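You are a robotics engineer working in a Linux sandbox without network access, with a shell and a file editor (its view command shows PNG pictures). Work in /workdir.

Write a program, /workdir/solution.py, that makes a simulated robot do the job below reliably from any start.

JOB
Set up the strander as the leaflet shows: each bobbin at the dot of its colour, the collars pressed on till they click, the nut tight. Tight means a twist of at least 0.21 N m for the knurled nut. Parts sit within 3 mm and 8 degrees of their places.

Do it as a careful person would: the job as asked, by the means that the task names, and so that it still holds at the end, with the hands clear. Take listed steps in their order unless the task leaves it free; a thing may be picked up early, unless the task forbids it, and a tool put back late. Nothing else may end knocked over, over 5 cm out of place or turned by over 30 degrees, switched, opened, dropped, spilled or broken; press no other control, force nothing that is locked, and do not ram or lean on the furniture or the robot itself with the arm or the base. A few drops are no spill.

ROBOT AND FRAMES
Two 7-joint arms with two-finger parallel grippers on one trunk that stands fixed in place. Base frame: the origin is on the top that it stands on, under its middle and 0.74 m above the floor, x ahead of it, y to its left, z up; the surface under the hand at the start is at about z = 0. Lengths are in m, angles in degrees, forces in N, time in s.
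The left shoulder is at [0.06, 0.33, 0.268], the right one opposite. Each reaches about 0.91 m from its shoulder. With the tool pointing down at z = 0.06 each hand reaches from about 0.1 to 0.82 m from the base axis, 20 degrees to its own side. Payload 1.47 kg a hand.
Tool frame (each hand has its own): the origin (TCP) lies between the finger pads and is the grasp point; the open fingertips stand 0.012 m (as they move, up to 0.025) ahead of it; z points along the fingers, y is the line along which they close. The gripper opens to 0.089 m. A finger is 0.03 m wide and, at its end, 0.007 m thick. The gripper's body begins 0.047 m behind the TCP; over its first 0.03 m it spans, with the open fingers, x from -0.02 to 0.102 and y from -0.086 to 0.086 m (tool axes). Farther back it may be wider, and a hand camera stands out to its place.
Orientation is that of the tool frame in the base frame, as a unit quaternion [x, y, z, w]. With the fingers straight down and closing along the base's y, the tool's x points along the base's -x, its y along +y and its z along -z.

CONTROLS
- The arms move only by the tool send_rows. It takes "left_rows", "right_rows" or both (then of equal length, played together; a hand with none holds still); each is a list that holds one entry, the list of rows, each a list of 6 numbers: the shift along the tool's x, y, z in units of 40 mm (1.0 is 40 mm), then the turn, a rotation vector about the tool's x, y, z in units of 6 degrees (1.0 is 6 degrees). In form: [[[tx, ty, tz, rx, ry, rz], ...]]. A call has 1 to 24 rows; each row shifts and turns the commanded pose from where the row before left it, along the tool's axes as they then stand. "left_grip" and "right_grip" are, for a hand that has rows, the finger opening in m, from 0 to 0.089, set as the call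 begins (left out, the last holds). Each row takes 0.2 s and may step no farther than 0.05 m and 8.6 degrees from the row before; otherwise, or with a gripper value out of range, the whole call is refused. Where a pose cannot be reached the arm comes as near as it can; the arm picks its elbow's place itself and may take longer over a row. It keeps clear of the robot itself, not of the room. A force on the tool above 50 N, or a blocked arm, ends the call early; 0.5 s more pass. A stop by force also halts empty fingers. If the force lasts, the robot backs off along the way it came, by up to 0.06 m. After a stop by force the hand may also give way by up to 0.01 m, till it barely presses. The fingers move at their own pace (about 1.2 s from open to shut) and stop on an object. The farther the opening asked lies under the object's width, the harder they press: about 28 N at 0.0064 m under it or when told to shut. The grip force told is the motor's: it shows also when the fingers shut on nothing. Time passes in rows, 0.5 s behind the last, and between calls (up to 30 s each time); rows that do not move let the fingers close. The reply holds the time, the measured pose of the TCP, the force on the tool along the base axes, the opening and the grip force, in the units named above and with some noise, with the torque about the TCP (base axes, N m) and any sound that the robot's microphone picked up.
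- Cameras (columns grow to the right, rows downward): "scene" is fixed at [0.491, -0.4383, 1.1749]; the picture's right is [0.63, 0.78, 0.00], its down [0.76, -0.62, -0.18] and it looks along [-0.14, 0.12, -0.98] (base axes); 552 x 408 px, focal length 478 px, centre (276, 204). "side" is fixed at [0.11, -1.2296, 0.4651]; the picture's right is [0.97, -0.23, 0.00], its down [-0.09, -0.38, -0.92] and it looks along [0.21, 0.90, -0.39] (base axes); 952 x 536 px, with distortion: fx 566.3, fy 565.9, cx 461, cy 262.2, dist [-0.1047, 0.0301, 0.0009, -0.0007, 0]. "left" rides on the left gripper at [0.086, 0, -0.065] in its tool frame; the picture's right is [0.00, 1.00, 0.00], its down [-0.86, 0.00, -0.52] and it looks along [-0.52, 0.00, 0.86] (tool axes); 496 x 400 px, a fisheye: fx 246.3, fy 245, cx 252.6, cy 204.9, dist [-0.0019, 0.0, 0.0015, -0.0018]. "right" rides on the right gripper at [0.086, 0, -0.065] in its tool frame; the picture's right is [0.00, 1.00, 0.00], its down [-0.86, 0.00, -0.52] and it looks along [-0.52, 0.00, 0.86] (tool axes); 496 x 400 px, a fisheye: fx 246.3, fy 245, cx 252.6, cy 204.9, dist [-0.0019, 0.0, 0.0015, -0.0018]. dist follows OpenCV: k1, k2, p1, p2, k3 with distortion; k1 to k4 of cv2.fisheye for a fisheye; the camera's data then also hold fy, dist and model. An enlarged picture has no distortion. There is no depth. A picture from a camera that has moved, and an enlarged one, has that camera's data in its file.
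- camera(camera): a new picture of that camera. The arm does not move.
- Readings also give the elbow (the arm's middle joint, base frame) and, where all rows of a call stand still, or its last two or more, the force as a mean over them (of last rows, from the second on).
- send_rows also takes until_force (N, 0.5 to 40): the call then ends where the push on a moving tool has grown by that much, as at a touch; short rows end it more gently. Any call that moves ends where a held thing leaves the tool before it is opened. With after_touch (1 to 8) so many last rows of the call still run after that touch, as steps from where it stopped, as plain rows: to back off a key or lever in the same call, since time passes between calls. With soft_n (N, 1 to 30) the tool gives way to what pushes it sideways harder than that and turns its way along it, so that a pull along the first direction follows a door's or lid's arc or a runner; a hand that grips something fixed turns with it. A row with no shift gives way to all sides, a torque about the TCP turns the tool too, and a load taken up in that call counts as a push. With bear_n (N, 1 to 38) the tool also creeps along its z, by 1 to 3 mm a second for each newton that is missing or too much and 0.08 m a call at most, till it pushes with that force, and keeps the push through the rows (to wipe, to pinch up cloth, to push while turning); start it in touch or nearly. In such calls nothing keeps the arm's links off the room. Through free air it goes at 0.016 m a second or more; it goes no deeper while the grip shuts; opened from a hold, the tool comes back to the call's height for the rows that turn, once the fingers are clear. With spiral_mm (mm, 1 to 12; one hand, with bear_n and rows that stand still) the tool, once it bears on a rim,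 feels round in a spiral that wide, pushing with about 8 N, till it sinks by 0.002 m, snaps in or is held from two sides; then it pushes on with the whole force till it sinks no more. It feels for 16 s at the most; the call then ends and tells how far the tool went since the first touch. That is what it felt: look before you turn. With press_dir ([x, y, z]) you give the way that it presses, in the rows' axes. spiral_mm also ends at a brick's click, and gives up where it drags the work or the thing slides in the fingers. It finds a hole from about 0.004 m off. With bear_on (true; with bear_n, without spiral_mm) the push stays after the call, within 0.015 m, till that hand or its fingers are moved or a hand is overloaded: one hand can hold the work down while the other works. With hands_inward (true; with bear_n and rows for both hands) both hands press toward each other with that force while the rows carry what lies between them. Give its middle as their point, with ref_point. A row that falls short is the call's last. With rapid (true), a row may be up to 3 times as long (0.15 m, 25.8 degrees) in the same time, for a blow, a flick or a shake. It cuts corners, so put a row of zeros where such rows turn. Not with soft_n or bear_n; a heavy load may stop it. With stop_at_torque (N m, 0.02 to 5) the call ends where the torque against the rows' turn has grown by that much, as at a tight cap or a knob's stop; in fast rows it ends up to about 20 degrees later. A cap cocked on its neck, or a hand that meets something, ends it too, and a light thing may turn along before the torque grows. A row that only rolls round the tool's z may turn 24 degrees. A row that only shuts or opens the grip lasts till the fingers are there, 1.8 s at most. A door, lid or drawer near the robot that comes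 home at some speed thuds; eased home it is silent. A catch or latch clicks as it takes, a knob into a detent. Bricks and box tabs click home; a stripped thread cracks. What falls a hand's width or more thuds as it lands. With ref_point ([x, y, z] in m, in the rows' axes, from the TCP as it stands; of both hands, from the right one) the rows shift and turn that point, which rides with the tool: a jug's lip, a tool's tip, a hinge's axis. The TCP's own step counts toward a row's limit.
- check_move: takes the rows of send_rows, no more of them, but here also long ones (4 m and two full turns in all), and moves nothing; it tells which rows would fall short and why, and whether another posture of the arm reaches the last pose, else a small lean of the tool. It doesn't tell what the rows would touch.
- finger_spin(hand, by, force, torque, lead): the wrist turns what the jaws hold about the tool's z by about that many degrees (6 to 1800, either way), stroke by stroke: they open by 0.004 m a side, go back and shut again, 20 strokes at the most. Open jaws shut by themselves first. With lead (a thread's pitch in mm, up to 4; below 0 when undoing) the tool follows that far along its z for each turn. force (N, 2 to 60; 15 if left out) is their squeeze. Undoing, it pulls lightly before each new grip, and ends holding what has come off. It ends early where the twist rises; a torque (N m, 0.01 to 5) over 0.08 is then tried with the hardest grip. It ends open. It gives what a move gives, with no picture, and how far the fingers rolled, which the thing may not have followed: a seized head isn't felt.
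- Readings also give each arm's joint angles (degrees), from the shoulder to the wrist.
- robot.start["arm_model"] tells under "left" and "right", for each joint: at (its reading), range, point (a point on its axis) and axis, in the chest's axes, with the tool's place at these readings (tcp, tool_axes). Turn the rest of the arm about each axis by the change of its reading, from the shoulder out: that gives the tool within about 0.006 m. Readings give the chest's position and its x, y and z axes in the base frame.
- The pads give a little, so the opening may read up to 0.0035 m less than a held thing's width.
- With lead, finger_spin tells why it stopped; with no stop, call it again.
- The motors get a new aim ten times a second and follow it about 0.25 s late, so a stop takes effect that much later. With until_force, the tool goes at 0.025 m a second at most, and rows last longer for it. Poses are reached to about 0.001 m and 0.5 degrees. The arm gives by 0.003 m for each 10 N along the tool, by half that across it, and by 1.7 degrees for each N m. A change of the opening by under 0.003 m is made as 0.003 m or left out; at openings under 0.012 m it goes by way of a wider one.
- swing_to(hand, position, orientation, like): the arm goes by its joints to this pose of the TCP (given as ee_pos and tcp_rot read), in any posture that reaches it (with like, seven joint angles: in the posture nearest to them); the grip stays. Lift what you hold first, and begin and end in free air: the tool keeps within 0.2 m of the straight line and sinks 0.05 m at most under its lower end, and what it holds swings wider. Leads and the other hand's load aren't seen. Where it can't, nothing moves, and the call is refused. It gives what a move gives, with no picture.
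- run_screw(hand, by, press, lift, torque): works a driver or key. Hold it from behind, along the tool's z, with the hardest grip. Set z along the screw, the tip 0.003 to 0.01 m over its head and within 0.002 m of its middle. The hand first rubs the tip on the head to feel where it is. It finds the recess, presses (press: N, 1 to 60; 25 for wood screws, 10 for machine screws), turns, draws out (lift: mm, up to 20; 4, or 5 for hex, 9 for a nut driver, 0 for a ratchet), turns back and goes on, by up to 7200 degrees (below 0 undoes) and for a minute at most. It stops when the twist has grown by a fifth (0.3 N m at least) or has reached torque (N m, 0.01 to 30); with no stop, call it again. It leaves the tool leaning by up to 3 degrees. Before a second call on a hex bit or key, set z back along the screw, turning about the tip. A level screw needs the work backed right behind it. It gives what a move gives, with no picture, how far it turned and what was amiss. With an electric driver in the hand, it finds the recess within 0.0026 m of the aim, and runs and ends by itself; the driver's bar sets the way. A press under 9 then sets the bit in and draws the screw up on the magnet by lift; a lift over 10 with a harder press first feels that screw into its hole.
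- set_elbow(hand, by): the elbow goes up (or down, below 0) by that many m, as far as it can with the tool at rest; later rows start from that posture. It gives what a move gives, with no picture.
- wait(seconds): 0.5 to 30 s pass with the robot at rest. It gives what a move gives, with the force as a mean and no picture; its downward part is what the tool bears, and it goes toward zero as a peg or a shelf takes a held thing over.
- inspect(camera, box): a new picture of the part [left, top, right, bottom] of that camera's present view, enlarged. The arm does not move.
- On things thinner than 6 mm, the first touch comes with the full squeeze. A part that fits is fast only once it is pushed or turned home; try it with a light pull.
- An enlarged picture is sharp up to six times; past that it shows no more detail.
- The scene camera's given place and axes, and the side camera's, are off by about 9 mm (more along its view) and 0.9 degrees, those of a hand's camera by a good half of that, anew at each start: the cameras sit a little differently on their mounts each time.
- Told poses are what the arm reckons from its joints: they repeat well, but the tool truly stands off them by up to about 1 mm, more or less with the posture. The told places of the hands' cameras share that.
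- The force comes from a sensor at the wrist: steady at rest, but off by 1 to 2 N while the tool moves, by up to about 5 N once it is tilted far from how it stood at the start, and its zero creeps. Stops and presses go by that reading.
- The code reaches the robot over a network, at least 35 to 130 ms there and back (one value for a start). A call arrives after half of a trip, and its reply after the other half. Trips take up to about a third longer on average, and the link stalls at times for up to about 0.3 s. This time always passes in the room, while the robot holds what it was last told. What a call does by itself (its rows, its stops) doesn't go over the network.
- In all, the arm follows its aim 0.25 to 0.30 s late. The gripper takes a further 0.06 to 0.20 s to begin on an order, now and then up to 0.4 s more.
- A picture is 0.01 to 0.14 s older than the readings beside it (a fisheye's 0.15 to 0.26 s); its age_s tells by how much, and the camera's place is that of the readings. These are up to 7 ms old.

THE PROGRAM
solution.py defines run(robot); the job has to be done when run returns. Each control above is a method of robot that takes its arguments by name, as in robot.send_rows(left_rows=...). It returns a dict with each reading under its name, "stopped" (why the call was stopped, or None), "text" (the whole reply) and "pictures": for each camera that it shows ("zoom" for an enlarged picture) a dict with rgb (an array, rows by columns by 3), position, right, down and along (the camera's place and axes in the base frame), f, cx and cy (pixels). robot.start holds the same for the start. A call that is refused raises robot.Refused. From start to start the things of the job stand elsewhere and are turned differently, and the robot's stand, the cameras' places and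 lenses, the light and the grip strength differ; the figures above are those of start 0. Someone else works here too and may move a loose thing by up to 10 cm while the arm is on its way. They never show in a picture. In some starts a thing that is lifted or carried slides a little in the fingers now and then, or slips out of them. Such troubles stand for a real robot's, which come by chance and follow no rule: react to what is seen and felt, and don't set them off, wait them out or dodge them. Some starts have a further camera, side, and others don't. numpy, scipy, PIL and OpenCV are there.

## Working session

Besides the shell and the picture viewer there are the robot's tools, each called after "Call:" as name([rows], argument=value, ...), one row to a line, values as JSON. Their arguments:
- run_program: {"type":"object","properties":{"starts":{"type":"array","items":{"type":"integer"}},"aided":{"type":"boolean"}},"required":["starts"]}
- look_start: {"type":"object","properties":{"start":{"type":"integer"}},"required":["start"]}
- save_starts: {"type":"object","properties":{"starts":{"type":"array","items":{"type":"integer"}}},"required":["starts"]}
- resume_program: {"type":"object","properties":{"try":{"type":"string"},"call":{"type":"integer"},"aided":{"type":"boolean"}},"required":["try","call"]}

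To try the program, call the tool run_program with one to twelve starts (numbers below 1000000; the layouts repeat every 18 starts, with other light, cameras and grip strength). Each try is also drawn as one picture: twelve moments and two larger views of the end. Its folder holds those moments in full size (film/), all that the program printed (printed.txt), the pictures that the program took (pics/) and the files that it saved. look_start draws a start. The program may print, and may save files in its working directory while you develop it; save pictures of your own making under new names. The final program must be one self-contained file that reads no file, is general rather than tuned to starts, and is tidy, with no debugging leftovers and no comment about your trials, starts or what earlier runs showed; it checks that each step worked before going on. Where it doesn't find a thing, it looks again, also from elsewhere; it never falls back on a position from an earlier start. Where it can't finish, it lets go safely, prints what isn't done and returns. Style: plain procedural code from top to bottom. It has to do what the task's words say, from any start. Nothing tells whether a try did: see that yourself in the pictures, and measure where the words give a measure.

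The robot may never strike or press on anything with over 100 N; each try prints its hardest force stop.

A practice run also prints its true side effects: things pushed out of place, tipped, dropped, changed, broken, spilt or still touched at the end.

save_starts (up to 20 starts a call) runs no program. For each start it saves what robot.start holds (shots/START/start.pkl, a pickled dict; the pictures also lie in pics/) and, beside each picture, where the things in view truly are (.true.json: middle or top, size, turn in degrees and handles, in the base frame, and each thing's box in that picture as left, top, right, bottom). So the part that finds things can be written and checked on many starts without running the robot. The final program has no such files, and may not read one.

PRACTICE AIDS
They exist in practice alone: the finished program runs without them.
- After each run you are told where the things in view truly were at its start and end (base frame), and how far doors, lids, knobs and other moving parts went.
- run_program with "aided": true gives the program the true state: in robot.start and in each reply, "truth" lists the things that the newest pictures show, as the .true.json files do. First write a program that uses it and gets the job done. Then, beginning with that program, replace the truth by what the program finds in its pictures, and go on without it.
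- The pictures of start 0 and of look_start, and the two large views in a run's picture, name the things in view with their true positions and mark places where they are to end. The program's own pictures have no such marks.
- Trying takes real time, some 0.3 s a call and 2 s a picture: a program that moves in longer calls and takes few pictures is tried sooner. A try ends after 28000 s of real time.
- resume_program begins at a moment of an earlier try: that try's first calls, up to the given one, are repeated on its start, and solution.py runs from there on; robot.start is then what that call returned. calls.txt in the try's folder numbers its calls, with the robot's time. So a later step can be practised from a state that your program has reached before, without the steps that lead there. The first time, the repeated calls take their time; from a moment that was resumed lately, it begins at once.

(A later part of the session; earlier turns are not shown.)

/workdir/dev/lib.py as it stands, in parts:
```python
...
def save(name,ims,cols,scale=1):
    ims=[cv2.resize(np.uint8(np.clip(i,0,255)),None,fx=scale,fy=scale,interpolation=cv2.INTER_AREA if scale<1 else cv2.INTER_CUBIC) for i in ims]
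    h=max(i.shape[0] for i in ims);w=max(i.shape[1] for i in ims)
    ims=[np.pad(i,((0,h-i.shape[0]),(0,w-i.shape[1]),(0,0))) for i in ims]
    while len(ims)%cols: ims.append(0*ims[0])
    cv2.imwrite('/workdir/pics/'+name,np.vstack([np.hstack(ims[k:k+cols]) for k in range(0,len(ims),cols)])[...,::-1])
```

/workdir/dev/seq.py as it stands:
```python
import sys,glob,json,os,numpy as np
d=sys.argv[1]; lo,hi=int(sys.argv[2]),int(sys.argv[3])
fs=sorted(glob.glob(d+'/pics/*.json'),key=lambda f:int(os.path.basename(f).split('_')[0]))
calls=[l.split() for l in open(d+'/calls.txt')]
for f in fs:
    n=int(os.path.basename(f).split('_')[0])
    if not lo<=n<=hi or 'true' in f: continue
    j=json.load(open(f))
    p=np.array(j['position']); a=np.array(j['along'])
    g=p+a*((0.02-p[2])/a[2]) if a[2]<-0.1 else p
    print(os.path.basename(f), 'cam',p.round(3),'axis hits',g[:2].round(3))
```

Call:
run_program(starts=[6000,6001,6002,6003,6004,6005,6006,6007,6008,6009,6010,6011])

```text
start 6000: the program ran to its end; ended at 1331 s after 837 calls; force stops 0; side effects: none; picture: runs/053_start6000/film.png
truly, at the start (base frame, m): red core bobbin middle [0.484, 0.513, 0.025], turned -4.0 degrees; blue core bobbin middle [0.281, 0.454, 0.025], turned -142.0 degrees; yellow core bobbin middle [0.322, 0.653, 0.025], turned -90.0 degrees; green core bobbin middle [0.378, 0.563, 0.025], turned -165.0 degrees; brown core bobbin middle [0.155, 0.529, 0.025], turned -3.0 degrees; white core bobbin middle [0.487, 0.391, 0.025], turned 156.0 degrees; lay plate middle [0.48, 0.091, 0.009], turned -66.0 degrees; die bridge middle [0.218, -0.22, 0.008], turned 10.0 degrees; closing die middle [0.517, -0.055, 0.011], turned -99.0 degrees; locking collar middle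 [0.216, 0.125, 0.008], turned 31.0 degrees; locking collar middle [0.185, 0.075, 0.008], turned 38.0 degrees; locking collar middle [0.268, -0.07, 0.008], turned 173.0 degrees; locking collar middle [0.354, 0.07, 0.008], turned -162.0 degrees; locking collar middle [0.36, -0.027, 0.008], turned -162.0 degrees; locking collar middle [0.452, -0.007, 0.008], turned 12.0 degrees; knurled nut middle [0.451, -0.158, 0.011], turned 32.0 degrees
truly, at the end (base frame, m): red core bobbin middle [0.238, 0.25, 0.065], turned -4.0 degrees; blue core bobbin middle [0.281, 0.174, 0.065], turned 143.0 degrees; yellow core bobbin middle [0.37, 0.174, 0.065], turned -90.0 degrees; green core bobbin middle [0.413, 0.25, 0.065], turned -165.0 degrees; brown core bobbin middle [0.369, 0.326, 0.065], turned -3.0 degrees; white core bobbin middle [0.282, 0.326, 0.065], turned 141.0 degrees; lay plate middle [0.325, 0.25, 0.134], turned -91.0 degrees; die bridge middle [0.325, 0.25, 0.193], turned 90.0 degrees; closing die middle [0.325, 0.25, 0.203], turned -100.0 degrees; locking collar middle [0.413, 0.25, 0.099], turned 31.0 degrees; locking collar middle [0.369, 0.174, 0.099], turned 41.0 degrees; locking collar middle [0.281, 0.326, 0.099], turned 174.0 degrees; locking collar middle [0.369, 0.326, 0.099], turned -162.0 degrees; locking collar middle [0.281, 0.174, 0.099], turned -147.0 degrees; locking collar middle [0.237, 0.25, 0.099], turned 11.0 degrees; knurled nut middle [0.325, 0.25, 0.153], turned 16.0 degrees
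The strander is set up.

start 6001: the program ran to its end; ended at 1339 s after 861 calls; force stops 0; side effects: none; picture: runs/053_start6001/film.png
truly, at the start (base frame, m): red core bobbin middle [0.545, 0.342, 0.025], turned 169.0 degrees; blue core bobbin middle [0.107, 0.153, 0.025], turned -117.0 degrees; yellow core bobbin middle [0.27, 0.258, 0.025], turned 171.0 degrees; green core bobbin middle [0.389, 0.383, 0.025], turned 171.0 degrees; brown core bobbin middle [0.284, 0.371, 0.025], turned 104.0 degrees; white core bobbin middle [0.378, 0.251, 0.025], turned 94.0 degrees; lay plate middle [0.53, -0.253, 0.009], turned -78.0 degrees; die bridge middle [0.141, -0.13, 0.008], turned 81.0 degrees; closing die middle [0.301, -0.456, 0.011], turned -52.0 degrees; locking collar middle [0.252, -0.147, 0.008], turned -126.0 degrees; locking collar middle [0.307, -0.199, 0.008], turned 143.0 degrees; locking collar middle [0.258, -0.316, 0.008], turned -171.0 degrees; locking collar middle [0.306, -0.138, 0.008], turned -180.0 degrees; locking collar middle [0.257, -0.237, 0.008], turned -162.0 degrees; locking collar middle [0.397, -0.235, 0.008], turned 105.0 degrees; knurled nut middle [0.498, -0.371, 0.011], turned 46.0 degrees
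truly, at the end (base frame, m): red core bobbin middle [0.238, 0.05, 0.065], turned -42.0 degrees; blue core bobbin middle [0.282, -0.026, 0.065], turned 152.0 degrees; yellow core bobbin middle [0.369, -0.026, 0.065], turned 171.0 degrees; green core bobbin middle [0.413, 0.05, 0.065], turned -174.0 degrees; brown core bobbin middle [0.369, 0.126, 0.065], turned 105.0 degrees; white core bobbin middle [0.281, 0.126, 0.065], turned 94.0 degrees; lay plate middle [0.325, 0.05, 0.134], turned -91.0 degrees; die bridge middle [0.325, 0.05, 0.193], turned 90.0 degrees; closing die middle [0.324, 0.05, 0.203], turned -52.0 degrees; locking collar middle [0.369, -0.026, 0.099], turned -111.0 degrees; locking collar middle [0.237, 0.05, 0.099], turned 143.0 degrees; locking collar middle [0.413, 0.05, 0.099], turned -172.0 degrees; locking collar middle [0.369, 0.126, 0.099], turned 179.0 degrees; locking collar middle [0.281, -0.026, 0.099], turned -177.0 degrees; locking collar middle [0.281, 0.126, 0.099], turned 105.0 degrees; knurled nut middle [0.325, 0.05, 0.153], turned 28.0 degrees
The strander is set up.

start 6002: the program ran to its end; ended at 1401 s after 876 calls; force stops 0; side effects: none; picture: runs/053_start6002/film.png
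truly, at the start (base frame, m): red core bobbin middle [0.463, 0.207, 0.025], turned -163.0 degrees; blue core bobbin middle [0.123, 0.238, 0.025], turned 16.0 degrees; yellow core bobbin middle [0.332, 0.491, 0.025], turned -111.0 degrees; green core bobbin middle [0.493, 0.482, 0.025], turned 37.0 degrees; brown core bobbin middle [0.131, 0.459, 0.025], turned 152.0 degrees; white core bobbin middle [0.381, 0.322, 0.025], turned 153.0 degrees; lay plate middle [0.465, -0.129, 0.009], turned -109.0 degrees; die bridge middle [0.227, -0.275, 0.008], turned -94.0 degrees; closing die middle [0.099, -0.098, 0.011], turned 143.0 degrees; locking collar middle [0.23, -0.085, 0.008], turned 160.0 degrees; locking collar middle [0.293, -0.146, 0.008], turned -168.0 degrees; locking collar middle [0.361, -0.257, 0.008], turned 111.0 degrees; locking collar middle [0.478, 0.022, 0.008], turned -176.0 degrees; locking collar middle [0.322, -0.201, 0.008], turned 121.0 degrees; locking collar middle [0.288, -0.257, 0.008], turned -161.0 degrees; knurled nut middle [0.471, -0.254, 0.011], turned 152.0 degrees
truly, at the end (base frame, m): red core bobbin middle [0.238, 0.1, 0.065], turned -148.0 degrees; blue core bobbin middle [0.281, 0.024, 0.065], turned -74.0 degrees; yellow core bobbin middle [0.369, 0.023, 0.065], turned -125.0 degrees; green core bobbin middle [0.413, 0.1, 0.065], turned 53.0 degrees; brown core bobbin middle [0.368, 0.176, 0.065], turned 107.0 degrees; white core bobbin middle [0.281, 0.176, 0.065], turned 138.0 degrees; lay plate middle [0.325, 0.099, 0.134], turned -90.0 degrees; die bridge middle [0.325, 0.1, 0.193], turned -90.0 degrees; closing die middle [0.325, 0.1, 0.203], turned 143.0 degrees; locking collar middle [0.413, 0.1, 0.099], turned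 160.0 degrees; locking collar middle [0.369, 0.024, 0.099], turned -154.0 degrees; locking collar middle [0.281, 0.176, 0.099], turned 110.0 degrees; locking collar middle [0.369, 0.176, 0.099], turned -175.0 degrees; locking collar middle [0.281, 0.024, 0.099], turned 153.0 degrees; locking collar middle [0.237, 0.1, 0.099], turned -161.0 degrees; knurled nut middle [0.325, 0.1, 0.153], turned 134.0 degrees
The strander is set up.

start 6003: the program ran to its end; ended at 1877 s after 1182 calls; force stops 0; side effects: none; picture: runs/053_start6003/film.png
truly, at the start (base frame, m): red core bobbin middle [0.444, 0.415, 0.025], turned 65.0 degrees; blue core bobbin middle [0.207, 0.364, 0.025], turned 58.0 degrees; yellow core bobbin middle [0.204, 0.53, 0.025], turned -168.0 degrees; green core bobbin middle [0.446, 0.658, 0.025], turned -73.0 degrees; brown core bobbin middle [0.117, 0.643, 0.025], turned 30.0 degrees; white core bobbin middle [0.327, 0.533, 0.025], turned -13.0 degrees; lay plate middle [0.072, 0.133, 0.009], turned -121.0 degrees; die bridge middle [0.299, -0.246, 0.008], turned 158.0 degrees; closing die middle [0.239, -0.086, 0.011], turned 129.0 degrees; locking collar middle [0.462, 0.158, 0.008], turned 81.0 degrees; locking collar middle [0.353, 0.051, 0.008], turned 159.0 degrees; locking collar middle [0.416, -0.029, 0.008], turned -107.0 degrees; locking collar middle [0.466, 0.053, 0.008], turned 80.0 degrees; locking collar middle [0.309, -0.004, 0.008], turned -146.0 degrees; locking collar middle [0.372, -0.132, 0.008], turned 1.0 degrees; knurled nut middle [0.572, -0.05, 0.011], turned -5.0 degrees
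truly, at the end (base frame, m): red core bobbin middle [0.238, 0.25, 0.065], turned 80.0 degrees; blue core bobbin middle [0.281, 0.174, 0.065], turned 177.0 degrees; yellow core bobbin middle [0.369, 0.174, 0.065], turned -61.0 degrees; green core bobbin middle [0.413, 0.25, 0.065], turned -87.0 degrees; brown core bobbin middle [0.37, 0.326, 0.065], turned 15.0 degrees; white core bobbin middle [0.282, 0.326, 0.065], turned -28.0 degrees; lay plate middle [0.325, 0.25, 0.134], turned -90.0 degrees; die bridge middle [0.325, 0.25, 0.193], turned -90.0 degrees; closing die middle [0.325, 0.25, 0.203], turned 129.0 degrees; locking collar middle [0.369, 0.174, 0.099], turned 63.0 degrees; locking collar middle [0.413, 0.25, 0.099], turned 159.0 degrees; locking collar middle [0.281, 0.326, 0.099], turned -120.0 degrees; locking collar middle [0.369, 0.326, 0.099], turned -133.0 degrees; locking collar middle [0.281, 0.174, 0.099], turned -114.0 degrees; locking collar middle [0.237, 0.25, 0.099], turned 0.0 degrees; knurled nut middle [0.325, 0.25, 0.153], turned -12.0 degrees
Trying again: the left hand was stopped in row 2 (left hand): the held thing left the tool; the commanded pose is now the measured one.
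Trying again: the left hand was stopped in row 6 (left hand): the held thing left the tool; the commanded pose is now the measured one.
Trying again: the left hand was stopped in row 11 (left hand): the held thing left the tool; the commanded pose is now the measured one.
The strander is set up.

start 6004: the program ran to its end; ended at 1324 s after 830 calls; force stops 0; side effects: none; picture: runs/053_start6004/film.png
truly, at the start (base frame, m): red core bobbin middle [0.422, 0.126, 0.025], turned -169.0 degrees; blue core bobbin middle [0.143, 0.152, 0.025], turned 55.0 degrees; yellow core bobbin middle [0.294, 0.35, 0.025], turned -80.0 degrees; green core bobbin middle [0.49, 0.309, 0.025], turned -69.0 degrees; brown core bobbin middle [0.199, 0.421, 0.025], turned 162.0 degrees; white core bobbin middle [0.302, 0.221, 0.025], turned 87.0 degrees; lay plate middle [0.507, -0.209, 0.009], turned 10.0 degrees; die bridge middle [0.174, -0.106, 0.008], turned 84.0 degrees; closing die middle [0.49, -0.433, 0.011], turned -46.0 degrees; locking collar middle [0.421, -0.263, 0.008], turned 35.0 degrees; locking collar middle [0.274, -0.245, 0.008], turned -159.0 degrees; locking collar middle [0.254, -0.296, 0.008], turned -44.0 degrees; locking collar middle [0.484, -0.041, 0.008], turned 38.0 degrees; locking collar middle [0.364, -0.31, 0.008], turned -147.0 degrees; locking collar middle [0.314, -0.333, 0.008], turned -128.0 degrees; knurled nut middle [0.569, -0.337, 0.011], turned 47.0 degrees
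truly, at the end (base frame, m): red core bobbin middle [0.237, 0.001, 0.065], turned 176.0 degrees; blue core bobbin middle [0.281, -0.076, 0.065], turned 25.0 degrees; yellow core bobbin middle [0.369, -0.076, 0.065], turned -95.0 degrees; green core bobbin middle [0.413, -0.001, 0.065], turned -69.0 degrees; brown core bobbin middle [0.368, 0.076, 0.065], turned 147.0 degrees; white core bobbin middle [0.282, 0.076, 0.065], turned 102.0 degrees; lay plate middle [0.325, 0.0, 0.134], turned 30.0 degrees; die bridge middle [0.325, 0.0, 0.193], turned 90.0 degrees; closing die middle [0.325, 0.0, 0.203], turned -46.0 degrees; locking collar middle [0.369, -0.076, 0.099], turned 35.0 degrees; locking collar middle [0.413, 0.0, 0.099], turned -159.0 degrees; locking collar middle [0.369, 0.076, 0.099], turned -44.0 degrees; locking collar middle [0.281, 0.076, 0.099], turned 59.0 degrees; locking collar middle [0.281, -0.076, 0.099], turned -132.0 degrees; locking collar middle [0.237, 0.0, 0.099], turned -128.0 degrees; knurled nut middle [0.325, 0.0, 0.153], turned 27.0 degrees
The strander is set up.

start 6005: the program ran to its end; ended at 1310 s after 827 calls; force stops 0; side effects: none; picture: runs/053_start6005/film.png
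truly, at the start (base frame, m): red core bobbin middle [0.421, -0.109, 0.025], turned 103.0 degrees; blue core bobbin middle [0.189, 0.035, 0.025], turned 75.0 degrees; yellow core bobbin middle [0.402, 0.025, 0.025], turned 111.0 degrees; green core bobbin middle [0.338, 0.118, 0.025], turned 165.0 degrees; brown core bobbin middle [0.256, 0.15, 0.025], turned -152.0 degrees; white core bobbin middle [0.316, -0.064, 0.025], turned 167.0 degrees; lay plate middle [0.529, -0.53, 0.009], turned 77.0 degrees; die bridge middle [0.061, -0.591, 0.008], turned -102.0 degrees; closing die middle [0.422, -0.389, 0.011], turned 135.0 degrees; locking collar middle [0.2, -0.382, 0.008], turned 11.0 degrees; locking collar middle [0.338, -0.543, 0.008], turned -155.0 degrees; locking collar middle [0.216, -0.476, 0.008], turned -163.0 degrees; locking collar middle [0.304, -0.471, 0.008], turned -72.0 degrees; locking collar middle [0.365, -0.427, 0.008], turned -137.0 degrees; locking collar middle [0.311, -0.595, 0.008], turned -99.0 degrees; knurled nut middle [0.429, -0.576, 0.011], turned 180.0 degrees
truly, at the end (base frame, m): red core bobbin middle [0.237, -0.25, 0.065], turned 88.0 degrees; blue core bobbin middle [0.281, -0.326, 0.065], turned 90.0 degrees; yellow core bobbin middle [0.368, -0.326, 0.065], turned 110.0 degrees; green core bobbin middle [0.413, -0.25, 0.065], turned 166.0 degrees; brown core bobbin middle [0.369, -0.174, 0.065], turned -143.0 degrees; white core bobbin middle [0.318, -0.061, 0.03], turned 171.0 degrees; lay plate middle [0.529, -0.53, 0.009], turned 77.0 degrees; die bridge middle [0.061, -0.591, 0.008], turned -102.0 degrees; closing die middle [0.422, -0.389, 0.011], turned 135.0 degrees; locking collar middle [0.2, -0.382,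 0.008], turned 11.0 degrees; locking collar middle [0.338, -0.543, 0.008], turned -155.0 degrees; locking collar middle [0.216, -0.476, 0.008], turned -163.0 degrees; locking collar middle [0.304, -0.471, 0.008], turned -72.0 degrees; locking collar middle [0.365, -0.427, 0.008], turned -137.0 degrees; locking collar middle [0.311, -0.595, 0.008], turned -99.0 degrees; knurled nut middle [0.429, -0.576, 0.011], turned 180.0 degrees
Trying again: the left hand was stopped in row 2 (left hand): the held thing left the tool; the commanded pose is now the measured one.
Trying again: the left hand was stopped in row 2 (left hand): the held thing left the tool; the commanded pose is now the measured one.
Trying again: the white bobbin is not where it was.
Trying again: the white bobbin is not where it was.
Trying again: the white bobbin is not where it was.
Trying again: the white bobbin is not where it was.
Trying again: the white bobbin is not where it was.
Trying again: the white bobbin is not where it was.
Trying again: the white bobbin is not where it was.
Giving up: the white bobbin is not where it was. Not done: white bobbin, collar, collar, collar, collar, collar, collar, plate, nut, bridge, die.

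start 6006: the program ran to its end; ended at 1256 s after 857 calls; force stops 0; side effects: none; picture: runs/053_start6006/film.png
truly, at the start (base frame, m): red core bobbin middle [0.44, -0.112, 0.025], turned 168.0 degrees; blue core bobbin middle [0.213, -0.096, 0.025], turned -173.0 degrees; yellow core bobbin middle [0.367, 0.097, 0.025], turned 161.0 degrees; green core bobbin middle [0.43, -0.02, 0.025], turned -96.0 degrees; brown core bobbin middle [0.169, -0.009, 0.025], turned 145.0 degrees; white core bobbin middle [0.325, 0.0, 0.025], turned -123.0 degrees; lay plate middle [0.63, -0.583, 0.009], turned -62.0 degrees; die bridge middle [0.208, -0.746, 0.008], turned 162.0 degrees; closing die middle [0.19, -0.483, 0.011], turned -21.0 degrees; locking collar middle [0.24, -0.371, 0.008], turned -159.0 degrees; locking collar middle [0.316, -0.434, 0.008], turned -142.0 degrees; locking collar middle [0.146, -0.524, 0.008], turned 7.0 degrees; locking collar middle [0.47, -0.341, 0.008], turned -109.0 degrees; locking collar middle [0.372, -0.452, 0.008], turned 157.0 degrees; locking collar middle [0.382, -0.541, 0.008], turned -84.0 degrees; knurled nut middle [0.438, -0.467, 0.011], turned 152.0 degrees
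truly, at the end (base frame, m): red core bobbin middle [0.237, -0.25, 0.065], turned 153.0 degrees; blue core bobbin middle [0.282, -0.326, 0.065], turned 144.0 degrees; yellow core bobbin middle [0.37, -0.326, 0.065], turned 161.0 degrees; green core bobbin middle [0.413, -0.25, 0.065], turned -111.0 degrees; brown core bobbin middle [0.368, -0.174, 0.065], turned 145.0 degrees; white core bobbin middle [0.282, -0.174, 0.065], turned -153.0 degrees; lay plate middle [0.325, -0.25, 0.134], turned -30.0 degrees; die bridge middle [0.325, -0.25, 0.193], turned -90.0 degrees; closing die middle [0.325, -0.25, 0.203], turned -20.0 degrees; locking collar middle [0.369, -0.174, 0.099], turned -72.0 degrees; locking collar middle [0.413, -0.25, 0.099], turned -156.0 degrees; locking collar middle [0.237, -0.25, 0.099], turned 52.0 degrees; locking collar middle [0.369, -0.326, 0.099], turned -49.0 degrees; locking collar middle [0.281, -0.326, 0.099], turned 156.0 degrees; locking collar middle [0.281, -0.174, 0.099], turned -70.0 degrees; knurled nut middle [0.325, -0.25, 0.153], turned 134.0 degrees
The strander is set up.

start 6007: the program ran to its end; ended at 1357 s after 913 calls; force stops 0; side effects: none; picture: runs/053_start6007/film.png
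truly, at the start (base frame, m): red core bobbin middle [0.436, -0.015, 0.025], turned 79.0 degrees; blue core bobbin middle [0.163, -0.017, 0.025], turned 95.0 degrees; yellow core bobbin middle [0.363, 0.097, 0.025], turned 99.0 degrees; green core bobbin middle [0.588, 0.102, 0.025], turned 173.0 degrees; brown core bobbin middle [0.281, 0.061, 0.025], turned -88.0 degrees; white core bobbin middle [0.429, -0.092, 0.025], turned 100.0 degrees; lay plate middle [0.371, -0.678, 0.009], turned -21.0 degrees; die bridge middle [0.095, -0.59, 0.008], turned -64.0 degrees; closing die middle [0.464, -0.548, 0.011], turned 32.0 degrees; locking collar middle [0.216, -0.335, 0.008], turned 135.0 degrees; locking collar middle [0.215, -0.506, 0.008], turned -180.0 degrees; locking collar middle [0.223, -0.612, 0.008], turned 151.0 degrees; locking collar middle [0.368, -0.44, 0.008], turned -157.0 degrees; locking collar middle [0.339, -0.544, 0.008], turned 172.0 degrees; locking collar middle [0.412, -0.575, 0.008], turned -178.0 degrees; knurled nut middle [0.455, -0.418, 0.011], turned -141.0 degrees
truly, at the end (base frame, m): red core bobbin middle [0.237, -0.249, 0.065], turned 46.0 degrees; blue core bobbin middle [0.281, -0.326, 0.065], turned 110.0 degrees; yellow core bobbin middle [0.369, -0.326, 0.065], turned 99.0 degrees; green core bobbin middle [0.413, -0.25, 0.065], turned 158.0 degrees; brown core bobbin middle [0.369, -0.174, 0.065], turned -88.0 degrees; white core bobbin middle [0.281, -0.174, 0.065], turned 85.0 degrees; lay plate middle [0.325, -0.25, 0.134], turned -30.0 degrees; die bridge middle [0.324, -0.25, 0.193], turned -90.0 degrees; closing die middle [0.325, -0.25, 0.203], turned 32.0 degrees; locking collar middle [0.369, -0.174,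 0.099], turned 124.0 degrees; locking collar middle [0.237, -0.25, 0.099], turned 180.0 degrees; locking collar middle [0.281, -0.174, 0.099], turned 151.0 degrees; locking collar middle [0.413, -0.25, 0.099], turned -157.0 degrees; locking collar middle [0.281, -0.326, 0.099], turned 169.0 degrees; locking collar middle [0.369, -0.326, 0.099], turned -162.0 degrees; knurled nut middle [0.325, -0.25, 0.153], turned -157.0 degrees
Trying again: the red bobbin is not where it was.
Trying again: the collar is not on its seat.
The strander is set up.

start 6008: the program ran to its end; ended at 1223 s after 842 calls; force stops 0; side effects: none; picture: runs/053_start6008/film.png
truly, at the start (base frame, m): red core bobbin middle [0.41, 0.366, 0.025], turned 100.0 degrees; blue core bobbin middle [0.251, 0.286, 0.025], turned -151.0 degrees; yellow core bobbin middle [0.247, 0.482, 0.025], turned 0.0 degrees; green core bobbin middle [0.371, 0.516, 0.025], turned 10.0 degrees; brown core bobbin middle [0.205, 0.393, 0.025], turned 20.0 degrees; white core bobbin middle [0.314, 0.364, 0.025], turned 179.0 degrees; lay plate middle [0.433, -0.376, 0.009], turned -72.0 degrees; die bridge middle [0.127, 0.112, 0.008], turned 103.0 degrees; closing die middle [0.075, -0.077, 0.011], turned -143.0 degrees; locking collar middle [0.242, -0.106, 0.008], turned -135.0 degrees; locking collar middle [0.208, -0.172, 0.008], turned 155.0 degrees; locking collar middle [0.313, -0.145, 0.008], turned 90.0 degrees; locking collar middle [0.39, -0.1, 0.008], turned -46.0 degrees; locking collar middle [0.291, -0.082, 0.008], turned -19.0 degrees; locking collar middle [0.323, -0.235, 0.008], turned -55.0 degrees; knurled nut middle [0.462, -0.282, 0.011], turned 125.0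 degrees
truly, at the end (base frame, m): red core bobbin middle [0.237, 0.099, 0.065], turned 70.0 degrees; blue core bobbin middle [0.281, 0.023, 0.065], turned -166.0 degrees; yellow core bobbin middle [0.369, 0.023, 0.065], turned 0.0 degrees; green core bobbin middle [0.413, 0.099, 0.065], turned 10.0 degrees; brown core bobbin middle [0.37, 0.176, 0.065], turned 6.0 degrees; white core bobbin middle [0.282, 0.176, 0.065], turned 59.0 degrees; lay plate middle [0.325, 0.1, 0.134], turned -90.0 degrees; die bridge middle [0.326, 0.1, 0.193], turned 90.0 degrees; closing die middle [0.326, 0.1, 0.203], turned -143.0 degrees; locking collar middle [0.281, 0.024, 0.099], turned -120.0 degrees; locking collar middle [0.369, 0.024, 0.099], turned 147.0 degrees; locking collar middle [0.281, 0.176, 0.099], turned 90.0 degrees; locking collar middle [0.413, 0.1, 0.099], turned -47.0 degrees; locking collar middle [0.369, 0.176, 0.099], turned -18.0 degrees; locking collar middle [0.237, 0.1, 0.099], turned -56.0 degrees; knurled nut middle [0.325, 0.1, 0.153], turned 107.0 degrees
Trying again: the white bobbin is not where it was.
The strander is set up.

start 6009: the program ran to its end; ended at 1488 s after 1052 calls; force stops 0; side effects: none; picture: runs/053_start6009/film.png
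truly, at the start (base frame, m): red core bobbin middle [0.716, -0.147, 0.025], turned -70.0 degrees; blue core bobbin middle [0.657, 0.173, 0.025], turned 144.0 degrees; yellow core bobbin middle [0.866, -0.011, 0.025], turned 127.0 degrees; green core bobbin middle [0.795, -0.289, 0.025], turned 172.0 degrees; brown core bobbin middle [0.812, 0.082, 0.025], turned 78.0 degrees; white core bobbin middle [0.796, -0.128, 0.025], turned 88.0 degrees; lay plate middle [0.365, -0.163, 0.009], turned -180.0 degrees; die bridge middle [0.425, 0.179, 0.008], turned -5.0 degrees; closing die middle [0.185, -0.1, 0.011], turned 0.0 degrees; locking collar middle [0.369, -0.066, 0.008], turned 104.0 degrees; locking collar middle [0.262, 0.066, 0.008], turned 71.0 degrees; locking collar middle [0.202, 0.103, 0.008], turned -106.0 degrees; locking collar middle [0.325, -0.018, 0.008], turned 172.0 degrees; locking collar middle [0.272, -0.159, 0.008], turned 105.0 degrees; locking collar middle [0.229, 0.004, 0.008], turned -141.0 degrees; knurled nut middle [0.129, -0.134, 0.011], turned 51.0 degrees
truly, at the end (base frame, m): red core bobbin middle [0.55, 0.063, 0.065], turned -25.0 degrees; blue core bobbin middle [0.474, 0.019, 0.065], turned 159.0 degrees; yellow core bobbin middle [0.474, -0.069, 0.065], turned 97.0 degrees; green core bobbin middle [0.55, -0.112, 0.065], turned -69.0 degrees; brown core bobbin middle [0.626, -0.069, 0.065], turned 78.0 degrees; white core bobbin middle [0.626, 0.019, 0.065], turned 74.0 degrees; lay plate middle [0.55, -0.024, 0.134], turned 180.0 degrees; die bridge middle [0.55, -0.025, 0.193], turned 0.0 degrees; closing die middle [0.55, -0.025, 0.203], turned 0.0 degrees; locking collar middle [0.626, -0.069, 0.099], turned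 104.0 degrees; locking collar middle [0.626, 0.019, 0.099], turned 86.0 degrees; locking collar middle [0.55, 0.063, 0.099], turned -106.0 degrees; locking collar middle [0.474, -0.069, 0.099], turned 173.0 degrees; locking collar middle [0.55, -0.113, 0.099], turned 105.0 degrees; locking collar middle [0.474, 0.019, 0.099], turned -140.0 degrees; knurled nut middle [0.55, -0.025, 0.153], turned 35.0 degrees
The strander is set up.

start 6010: the program ran to its end; ended at 1276 s after 873 calls; force stops 0; side effects: none; picture: runs/053_start6010/film.png
truly, at the start (base frame, m): red core bobbin middle [0.421, 0.448, 0.025], turned 169.0 degrees; blue core bobbin middle [0.161, 0.496, 0.025], turned 170.0 degrees; yellow core bobbin middle [0.345, 0.554, 0.025], turned 13.0 degrees; green core bobbin middle [0.45, 0.649, 0.025], turned -117.0 degrees; brown core bobbin middle [0.107, 0.584, 0.025], turned -9.0 degrees; white core bobbin middle [0.333, 0.452, 0.025], turned -151.0 degrees; lay plate middle [0.442, -0.026, 0.009], turned 174.0 degrees; die bridge middle [0.191, -0.024, 0.008], turned -92.0 degrees; closing die middle [0.052, 0.109, 0.011], turned 135.0 degrees; locking collar middle [0.296, 0.046, 0.008], turned 124.0 degrees; locking collar middle [0.289, -0.032, 0.008], turned 7.0 degrees; locking collar middle [0.373, -0.196, 0.008], turned -69.0 degrees; locking collar middle [0.438, 0.066, 0.008], turned 76.0 degrees; locking collar middle [0.361, 0.02, 0.008], turned 166.0 degrees; locking collar middle [0.261, -0.151, 0.008], turned -92.0 degrees; knurled nut middle [0.254, -0.229, 0.011], turned 29.0 degrees
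truly, at the end (base frame, m): red core bobbin middle [0.237, 0.25, 0.065], turned 49.0 degrees; blue core bobbin middle [0.281, 0.173, 0.065], turned -131.0 degrees; yellow core bobbin middle [0.369, 0.174, 0.065], turned 13.0 degrees; green core bobbin middle [0.413, 0.25, 0.065], turned -132.0 degrees; brown core bobbin middle [0.369, 0.326, 0.065], turned -24.0 degrees; white core bobbin middle [0.281, 0.326, 0.065], turned 179.0 degrees; lay plate middle [0.325, 0.25, 0.134], turned 150.0 degrees; die bridge middle [0.324, 0.25, 0.193], turned -90.0 degrees; closing die middle [0.324, 0.25, 0.203], turned 135.0 degrees; locking collar middle [0.369, 0.326, 0.099], turned 125.0 degrees; locking collar middle [0.281, 0.174, 0.099], turned 36.0 degrees; locking collar middle [0.281, 0.326, 0.099], turned -69.0 degrees; locking collar middle [0.413, 0.25, 0.099], turned 76.0 degrees; locking collar middle [0.237, 0.25, 0.099], turned 166.0 degrees; locking collar middle [0.369, 0.174, 0.099], turned -92.0 degrees; knurled nut middle [0.325, 0.25, 0.153], turned 11.0 degrees
Trying again: the blue bobbin is not where it was.
The strander is set up.

start 6011: the program ran to its end; ended at 1361 s after 887 calls; force stops 0; side effects: none; picture: runs/053_start6011/film.png
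truly, at the start (base frame, m): red core bobbin middle [0.435, 0.136, 0.025], turned -73.0 degrees; blue core bobbin middle [0.227, 0.098, 0.025], turned -156.0 degrees; yellow core bobbin middle [0.385, 0.263, 0.025], turned 66.0 degrees; green core bobbin middle [0.494, 0.295, 0.025], turned -132.0 degrees; brown core bobbin middle [0.135, 0.247, 0.025], turned -24.0 degrees; white core bobbin middle [0.258, 0.189, 0.025], turned 151.0 degrees; lay plate middle [0.452, -0.21, 0.009], turned -133.0 degrees; die bridge middle [0.232, -0.512, 0.008], turned 105.0 degrees; closing die middle [0.182, -0.113, 0.011], turned 30.0 degrees; locking collar middle [0.231, -0.263, 0.008], turned -77.0 degrees; locking collar middle [0.275, -0.32, 0.008], turned -177.0 degrees; locking collar middle [0.39, -0.496, 0.008], turned -39.0 degrees; locking collar middle [0.321, -0.281, 0.008], turned -148.0 degrees; locking collar middle [0.327, -0.223, 0.008], turned -148.0 degrees; locking collar middle [0.361, -0.402, 0.008], turned -42.0 degrees; knurled nut middle [0.627, -0.329, 0.011], turned -1.0 degrees
truly, at the end (base frame, m): red core bobbin middle [0.237, -0.05, 0.065], turned -14.0 degrees; blue core bobbin middle [0.281, -0.126, 0.065], turned -156.0 degrees; yellow core bobbin middle [0.369, -0.126, 0.065], turned 66.0 degrees; green core bobbin middle [0.413, -0.05, 0.065], turned -102.0 degrees; brown core bobbin middle [0.368, 0.026, 0.065], turned -4.0 degrees; white core bobbin middle [0.281, 0.027, 0.065], turned 167.0 degrees; lay plate middle [0.325, -0.051, 0.134], turned -150.0 degrees; die bridge middle [0.325, -0.05, 0.193], turned 90.0 degrees; closing die middle [0.325, -0.05, 0.203], turned 57.0 degrees; locking collar middle [0.413, -0.05, 0.099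], turned -79.0 degrees; locking collar middle [0.369, -0.126, 0.099], turned -161.0 degrees; locking collar middle [0.237, -0.05, 0.099], turned -40.0 degrees; locking collar middle [0.281, -0.126, 0.099], turned -133.0 degrees; locking collar middle [0.369, 0.026, 0.099], turned -103.0 degrees; locking collar middle [0.281, 0.026, 0.099], turned -42.0 degrees; knurled nut middle [0.325, -0.05, 0.153], turned -17.0 degrees
Trying again: the right hand was stopped in row 1 (right hand): the held thing left the tool; the commanded pose is now the measured one.
The strander is set up.
```

```bash
cd /workdir; python3 dev/seq.py runs/053_start6005 250 900 | head -70; ls runs/053_start6005/film
```

```text
252_zoom.json cam [ 0.282 -0.24   0.23 ] axis hits [ 0.282 -0.366]
258_right.json cam [0.452 0.076 0.259] axis hits [ 0.349 -0.027]
264_zoom.json cam [0.465 0.088 0.169] axis hits [0.401 0.023]
277_zoom.json cam [ 0.432 -0.264  0.23 ] axis hits [ 0.341 -0.354]
286_zoom.json cam [ 0.431 -0.264  0.229] axis hits [ 0.341 -0.354]
292_right.json cam [0.401 0.154 0.26 ] axis hits [0.275 0.082]
299_zoom.json cam [0.415 0.162 0.17 ] axis hits [0.336 0.117]
311_zoom.json cam [ 0.489 -0.207  0.231] axis hits [ 0.378 -0.271]
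322_zoom.json cam [ 0.488 -0.207  0.234] axis hits [ 0.376 -0.272]
338_left.json cam [0.308 0.103 0.259] axis hits [0.206 0.205]
345_zoom.json cam [0.319 0.09  0.168] axis hits [0.255 0.154]
360_left.json cam [0.318 0.086 0.327] axis hits [0.186 0.219]
368_zoom.json cam [ 0.455 -0.259  0.246] axis hits [ 0.358 -0.162]
374_left.json cam [0.248 0.1   0.259] axis hits [0.285 0.238]
380_zoom.json cam [0.376 0.167 0.214] axis hits [0.257 0.168]
401_zoom.json cam [0.35  0.145 0.17 ] axis hits [0.261 0.169]
413_zoom.json cam [ 0.456 -0.196  0.23 ] axis hits [ 0.332 -0.163]
425_zoom.json cam [ 0.454 -0.196  0.23 ] axis hits [ 0.33  -0.163]
441_left.json cam [ 0.283 -0.123  0.26 ] axis hits [0.355 0.001]
447_zoom.json cam [ 0.283 -0.125  0.186] axis hits [ 0.315 -0.07 ]
459_left.json cam [ 0.273 -0.141  0.327] axis hits [0.366 0.02 ]
465_zoom.json cam [ 0.241 -0.246  0.264] axis hits [ 0.288 -0.164]
471_left.json cam [ 0.355 -0.115  0.26 ] axis hits [0.282 0.009]
476_zoom.json cam [0.396 0.024 0.214] axis hits [ 0.312 -0.06 ]
481_zoom.json cam [0.347 0.052 0.214] axis hits [ 0.316 -0.062]
490_zoom.json cam [0.222 0.001 0.214] axis hits [ 0.324 -0.058]
495_zoom.json cam [ 0.298 -0.128  0.23 ] axis hits [ 0.32  -0.049]
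513_zoom.json cam [ 0.362 -0.129  0.17 ] axis hits [ 0.316 -0.049]
519_zoom.json cam [ 0.344 -0.278  0.246] axis hits [ 0.274 -0.158]
524_right.json cam [ 0.319 -0.125  0.26 ] axis hits [0.318 0.021]
530_zoom.json cam [0.398 0.024 0.217] axis hits [ 0.313 -0.059]
536_zoom.json cam [0.348 0.052 0.217] axis hits [ 0.317 -0.062]
541_zoom.json cam [0.242 0.023 0.217] axis hits [ 0.326 -0.06 ]
546_zoom.json cam [0.225 0.001 0.217] axis hits [ 0.327 -0.058]
563_zoom.json cam [ 0.297 -0.138  0.17 ] axis hits [ 0.321 -0.05 ]
570_zoom.json cam [ 0.261 -0.253  0.264] axis hits [ 0.285 -0.162]
575_left.json cam [ 0.301 -0.122  0.26 ] axis hits [0.338 0.019]
583_zoom.json cam [0.397 0.024 0.216] axis hits [ 0.313 -0.059]
588_zoom.json cam [0.348 0.052 0.216] axis hits [ 0.316 -0.062]
595_zoom.json cam [0.224 0.001 0.216] axis hits [ 0.325 -0.057]
600_zoom.json cam [ 0.299 -0.127  0.232] axis hits [ 0.32  -0.048]
607_zoom.json cam [ 0.362 -0.129  0.169] axis hits [ 0.317 -0.05 ]
613_zoom.json cam [ 0.343 -0.279  0.247] axis hits [ 0.275 -0.158]
618_left.json cam [ 0.271 -0.105  0.261] axis hits [ 0.372 -0.   ]
625_zoom.json cam [0.398 0.023 0.217] axis hits [ 0.313 -0.061]
630_zoom.json cam [0.349 0.052 0.216] axis hits [ 0.317 -0.063]
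638_zoom.json cam [ 0.224 -0.     0.216] axis hits [ 0.326 -0.058]
643_zoom.json cam [ 0.3   -0.128  0.233] axis hits [ 0.322 -0.049]
662_zoom.json cam [ 0.362 -0.13   0.169] axis hits [ 0.318 -0.051]
669_zoom.json cam [ 0.343 -0.279  0.246] axis hits [ 0.275 -0.16 ]
675_right.json cam [ 0.355 -0.116  0.26 ] axis hits [0.283 0.01 ]
680_zoom.json cam [0.397 0.024 0.215] axis hits [ 0.314 -0.059]
685_zoom.json cam [0.348 0.052 0.215] axis hits [ 0.317 -0.061]
691_zoom.json cam [0.24  0.024 0.214] axis hits [ 0.325 -0.06 ]
696_zoom.json cam [0.223 0.001 0.214] axis hits [ 0.326 -0.058]
713_zoom.json cam [ 0.362 -0.128  0.169] axis hits [ 0.317 -0.051]
721_zoom.json cam [ 0.342 -0.278  0.248] axis hits [ 0.274 -0.16 ]
726_left.json cam [ 0.3   -0.122  0.259] axis hits [0.338 0.017]
732_zoom.json cam [0.397 0.024 0.215] axis hits [ 0.313 -0.061]
737_zoom.json cam [0.347 0.053 0.214] axis hits [ 0.317 -0.062]
744_zoom.json cam [0.223 0.001 0.215] axis hits [ 0.325 -0.059]
749_zoom.json cam [ 0.299 -0.127  0.232] axis hits [ 0.32  -0.049]
768_zoom.json cam [ 0.369 -0.104  0.186] axis hits [ 0.324 -0.058]
775_zoom.json cam [ 0.369 -0.259  0.246] axis hits [ 0.272 -0.162]
781_right.json cam [0.302 0.013 0.261] axis hits [ 0.34  -0.127]
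786_zoom.json cam [0.398 0.022 0.216] axis hits [ 0.314 -0.061]
792_zoom.json cam [0.349 0.05  0.216] axis hits [ 0.318 -0.064]
797_zoom.json cam [0.241 0.021 0.216] axis hits [ 0.325 -0.062]
802_zoom.json cam [ 0.224 -0.002  0.216] axis hits [ 0.327 -0.06 ]
820_zoom.json cam [ 0.284 -0.116  0.183] axis hits [ 0.316 -0.061]
00_0s.png
01_39s.png
02_85s.png
03_130s.png
04_212s.png
05_293s.png
06_451s.png
07_627s.png
08_777s.png
09_912s.png
10_1125s.png
11_1310s.png
```

View /workdir/runs/053_start6005/film.png

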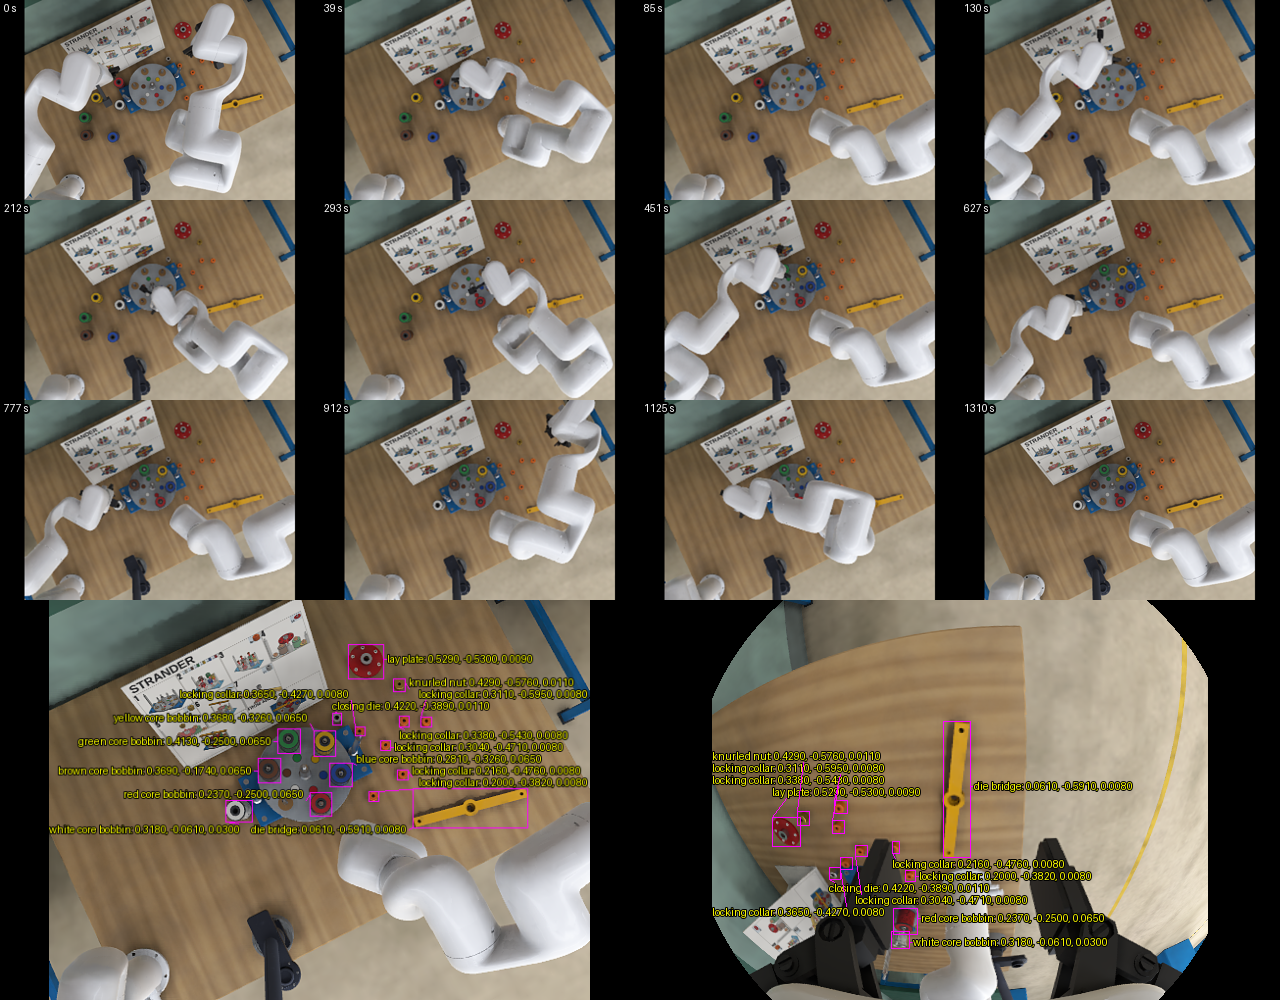

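```bash
cd /workdir; python3 - <<'E'
from PIL import Image
d='runs/053_start6005/pics/'
n=['447_zoom','459_left','471_left','476_zoom','481_zoom','490_zoom','495_zoom','513_zoom','541_zoom','563_zoom','768_zoom','820_zoom']
W=320
S=Image.new('RGB',(W*4,W*3))
for i,f in enumerate(n):
    im=Image.open(d+f+'.png').convert('RGB'); im.thumbnail((W,W)); 
    if im.width<W: im=im.resize((W,int(im.height*W/im.width)))
    S.paste(im,((i%4)*W,(i//4)*W))
S.save('pics/s6005.png')
E
cat src/b_see.py
```

```text
# ---------------------------------------------------------------- pictures

def as_view(camera, picture):
    """A picture with its colours balanced and its camera's place corrected."""
    u, _, vt = np.linalg.svd(np.column_stack([picture["right"], picture["down"], picture["along"]]))
    view = SimpleNamespace(
        camera=camera, told=(np.asarray(picture["position"], float), u @ vt),
        focal=np.array([picture["f"], picture.get("fy", picture["f"])]),
        centre=np.array([picture["cx"], picture["cy"]]),
        fisheye=picture["dist"] if picture.get("model") == "fisheye" else None,
        image=np.asarray(picture["rgb"], np.float32) * job.gain.get(camera, np.float32(1)))
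    return mounted(view, job.mount.get(camera, np.zeros(6)))


def mounted(view, mount):
    position, axes = view.told
    view.position = position + axes @ mount[:3]
    view.axes = axes @ Rotation.from_rotvec(mount[3:]).as_matrix()
    return view


def project(view, points):
    rays = (points - view.position) @ view.axes
    if view.fisheye is None:
        scale = 1 / np.maximum(rays[..., 2], 1e-4)
    else:
        off_axis = np.hypot(rays[..., 0], rays[..., 1]) + 1e-9
        angle = np.arctan2(off_axis, rays[..., 2])
        bent = angle * np.polyval([*view.fisheye[::-1], 1], np.minimum(angle, 1.3) ** 2)
        scale = bent / off_axis
    return view.centre + view.focal * rays[..., :2] * scale[..., None]


def sample(image, pixels):
    pixels = pixels.astype(np.float32)
    return cv2.remap(image, pixels[..., 0], pixels[..., 1], cv2.INTER_LINEAR, borderMode=cv2.BORDER_REPLICATE)


def in_sight(view, points, pixels):
    """Which points lie in the picture and, for a hand camera, clear of its fingers and rim."""
    rows, columns = view.image.shape[:2]
    inside = (pixels > 1).all(-1) & (pixels < (columns - 2, rows - 2)).all(-1)
    if view.camera in HANDS:
        rays = (points - view.position) @ view.axes
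        inside &= (rays[..., 1] < 0.13 * rays[..., 2]) & (rays[..., 2] > 0.55 * length(rays))
    return inside


def flatten(view, centre, z, half, step):
    """The level plane at this height as the view shows it: image, points and what is in sight."""
    ticks = np.arange(-half, half + step / 2, step)
    points = np.stack(np.broadcast_arrays(centre[0] + ticks, centre[1] + ticks[:, None], z), -1)
    pixels = project(view, points)
    return sample(view.image, pixels), points, in_sight(view, points, pixels)


def tint(colours):
    """Colours as a point of the colour wheel, which glare leaves alone, and the white that is in them."""
    red, green, blue = np.moveaxis(np.asarray(colours, np.float32), -1, 0)
    return np.stack([red - (green + blue) / 2, 0.866 * (green - blue), np.minimum(np.minimum(red, green), blue)], -1)


def lightness(tints):
    return np.hypot(tints[..., 0], tints[..., 1]) + tints[..., 2]


def likeness(tints, colour, slack=1.0):
    """From 0 to 1, how much each pixel looks like this colour."""
    x, y, white = tint(COLOURS[colour])
    strength = np.hypot(x, y)
    paler = (strength - (tints[..., 0] * x + tints[..., 1] * y) / strength) / (6 + 0.2 * strength)
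    off_hue = (tints[..., 1] * x - tints[..., 0] * y) / strength / (3.5 + 0.025 * strength)
    return np.exp(-0.5 * (paler ** 2 + off_hue ** 2 + ((tints[..., 2] - white - 15) / 55) ** 2) / slack ** 2)


def oddness(image, seen, window):
    """From 0 to 1, how much each pixel's hue stands out from the ground round it, be that in light or in shade."""
    hues = np.log(image + 8)
    hues = np.uint8(np.clip(128 + 100 * (hues - hues.mean(-1, keepdims=True)), 0, 255))
    hues[~seen] = np.median(hues[seen], 0) if seen.any() else 0
    return np.clip(length(np.float32(hues) - cv2.medianBlur(hues, window)) / 15 - 0.5, 0, 1) * seen


def zone_mean(values, zone):
    return cv2.filter2D(values.astype(np.float32), -1, (zone / zone.sum()).astype(np.float32))


def ring(inner, outer, step):
    ticks = np.arange(-np.ceil(outer / step), np.ceil(outer / step) + 1) * step
    radius = np.hypot(ticks, ticks[:, None])
    return (radius >= inner) & (radius <= outer)


def balance(camera, picture):
    """The gain that gives the bench, the warmest of the large surfaces, its usual colour in this camera."""
    image, _, seen = flatten(as_view(camera, picture), (0.3, picture["position"][1] / 2), 0.0, 0.4, 0.008)
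    colours = image[seen & (image.max(-1) > 40)]
    if len(colours) < 500:
        raise Setback(f"the {camera} camera does not see the bench")
    hues = -np.diff(np.log(colours + 1))
    wood = np.argsort(-hues.sum(1))[len(hues) // 12:len(hues) // 4]
    for _ in range(2):
        wood = length(hues - np.median(hues[wood], 0)) < 0.14
    return np.float32(COLOURS["wood"] / np.median(colours[wood], 0))


def best_guess(score, start, spread, rounds=12):
    """Maximise score(guesses, progress) by drawing guesses ever closer round the best ones."""
    random = np.random.default_rng(0)
    mean, shape = np.array(start, float), np.diag(np.square(spread))
    count = 60 + 12 * np.count_nonzero(spread) ** 2
    for progress in np.linspace(0, 1, rounds):
        guesses = random.multivariate_normal(mean, shape, count * (4 if progress == 0 else 1))
        guesses[0] = mean
        best = guesses[np.argsort(-score(guesses, progress))[:count // 10]]
        mean = best.mean(0)
        shape = 1.3 * np.cov(best.T) + 0.08 * shape
    return np.where(np.array(spread) > 0, mean, start)


def circle(radius, z, bearings, centre=0.0):
    """Points of a circle, each with its tangent."""
    return np.stack([centre + radius * level(bearings) + z * UP, level(bearings + 90)], 1)


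def segment(start, end, count):
    """Points of a straight line, each with its tangent."""
    span = np.subtract(end, start)
    return np.stack([np.linspace(start, end, count), np.tile(span / length(span), (count, 1))], 1)


def outline(kind, toward):
    """The edges of an upright part that a camera at this bearing in the part's frame sees."""
    shape, around = KINDS[kind], np.arange(0, 360, 7.5)
    edges = [circle(radius, z, around) for radius, z in shape.rims]
    if kind == "bridge":
        flanks = np.r_[np.arange(45, 136, 7.5), np.arange(225, 316, 7.5)]
        edges.append(circle(shape.radius, shape.height, flanks))
        for end, side in itertools.product((-1, 1), (-0.012, 0.012)):
            edges.append(segment((0.022 * end, side, shape.height), (0.14 * end, side, shape.height), 24))
    else:
        edges.append(circle(shape.barrels[0][0], 0.0, toward + np.arange(-55, 56, 5)))
    if kind == "plate":
        edges += [circle(0.0043, 0.006, around[::4], EYELET_RING * level(angle)) for angle in range(0, 360, 60)]
    return np.concatenate(edges)


def whole_outline(kind, eye):
    """The edges of a round part, whichever way up it is, as seen from this point of its own frame."""
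    shape, toward, around = KINDS[kind], bearing(eye), np.arange(0, 360, 15)
    edges, slant = [], (eye[2] - shape.height / 2) / length(eye)
    for radius, z in shape.rims[:2] if abs(slant) > 0.25 else []:
        underside = (min(radius, shape.barrels[0][0]), shape.height - z)
        edges.append(circle(*((radius, z) if slant > 0 else underside), around))
    for radius, low, high in shape.barrels:
        half = np.degrees(np.arccos(min(radius / length(eye[:2]), 0.9)))
        edges += [circle(radius, z, toward + np.linspace(-half, half, 18)) for z in (low, high)]
        for flank in radius * level(toward + np.array([-half, half])):
            edges.append(segment(flank + low * UP, flank + high * UP, int(24 * (high - low) / shape.height) + 2))
    return np.concatenate(edges)


def steps_across(view, edges, frames, blur, reach):
    """How much the picture changes across each point of these edges, for each frame."""
    on_edge = project(view, placed(edges[:, 0], frames))
    along = project(view, placed(edges[:, 0] + 1e-4 * edges[:, 1], frames)) - on_edge
    across = along[..., ::-1] * (1, -1) * (reach / length(along))[..., None]
    image = cv2.GaussianBlur(view.image, (0, 0), blur)
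    return length(sample(image, on_edge + across) - sample(image, on_edge - across))


def fit_outline(view, edges, frames_for, start, spread, pull=0.0):
    """The parameters that lay these edges on the picture's, and the share of edges that was found.

    frames_for turns rows of parameters into frames; pull draws the parameters toward start.
    """
    points = placed(edges[:, 0], frames_for(np.array([start], float)))[0]
    pixels = project(view, points)
    edges = edges[(pixels > 3).all(-1) & (pixels < np.array(view.image.shape[1::-1]) - 4).all(-1)]
    if len(edges) < 12:
        return np.array(start, float), 0.0
    coarsest = max(1.0, 0.3 * spread[0] * view.focal[0] / length(points.mean(0) - view.position))

    def score(guesses, progress):
        blur = coarsest ** max(0.0, 1 - 1.4 * progress)
        drift = (((guesses - start) / np.maximum(spread, 1e-6)) ** 2).sum(1)
        return np.log1p(steps_across(view, edges, frames_for(guesses), blur, blur) / 8).mean(1) - pull * drift

    best = best_guess(score, start, spread)
    return best, float((steps_across(view, edges, frames_for(best[None]), 1, 1) > 7).mean())


def upright_frames(guesses):
    """Frames for rows of [x, y, z, yaw]."""
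    return guesses[:, :3], yawed(guesses[:, 3])
```

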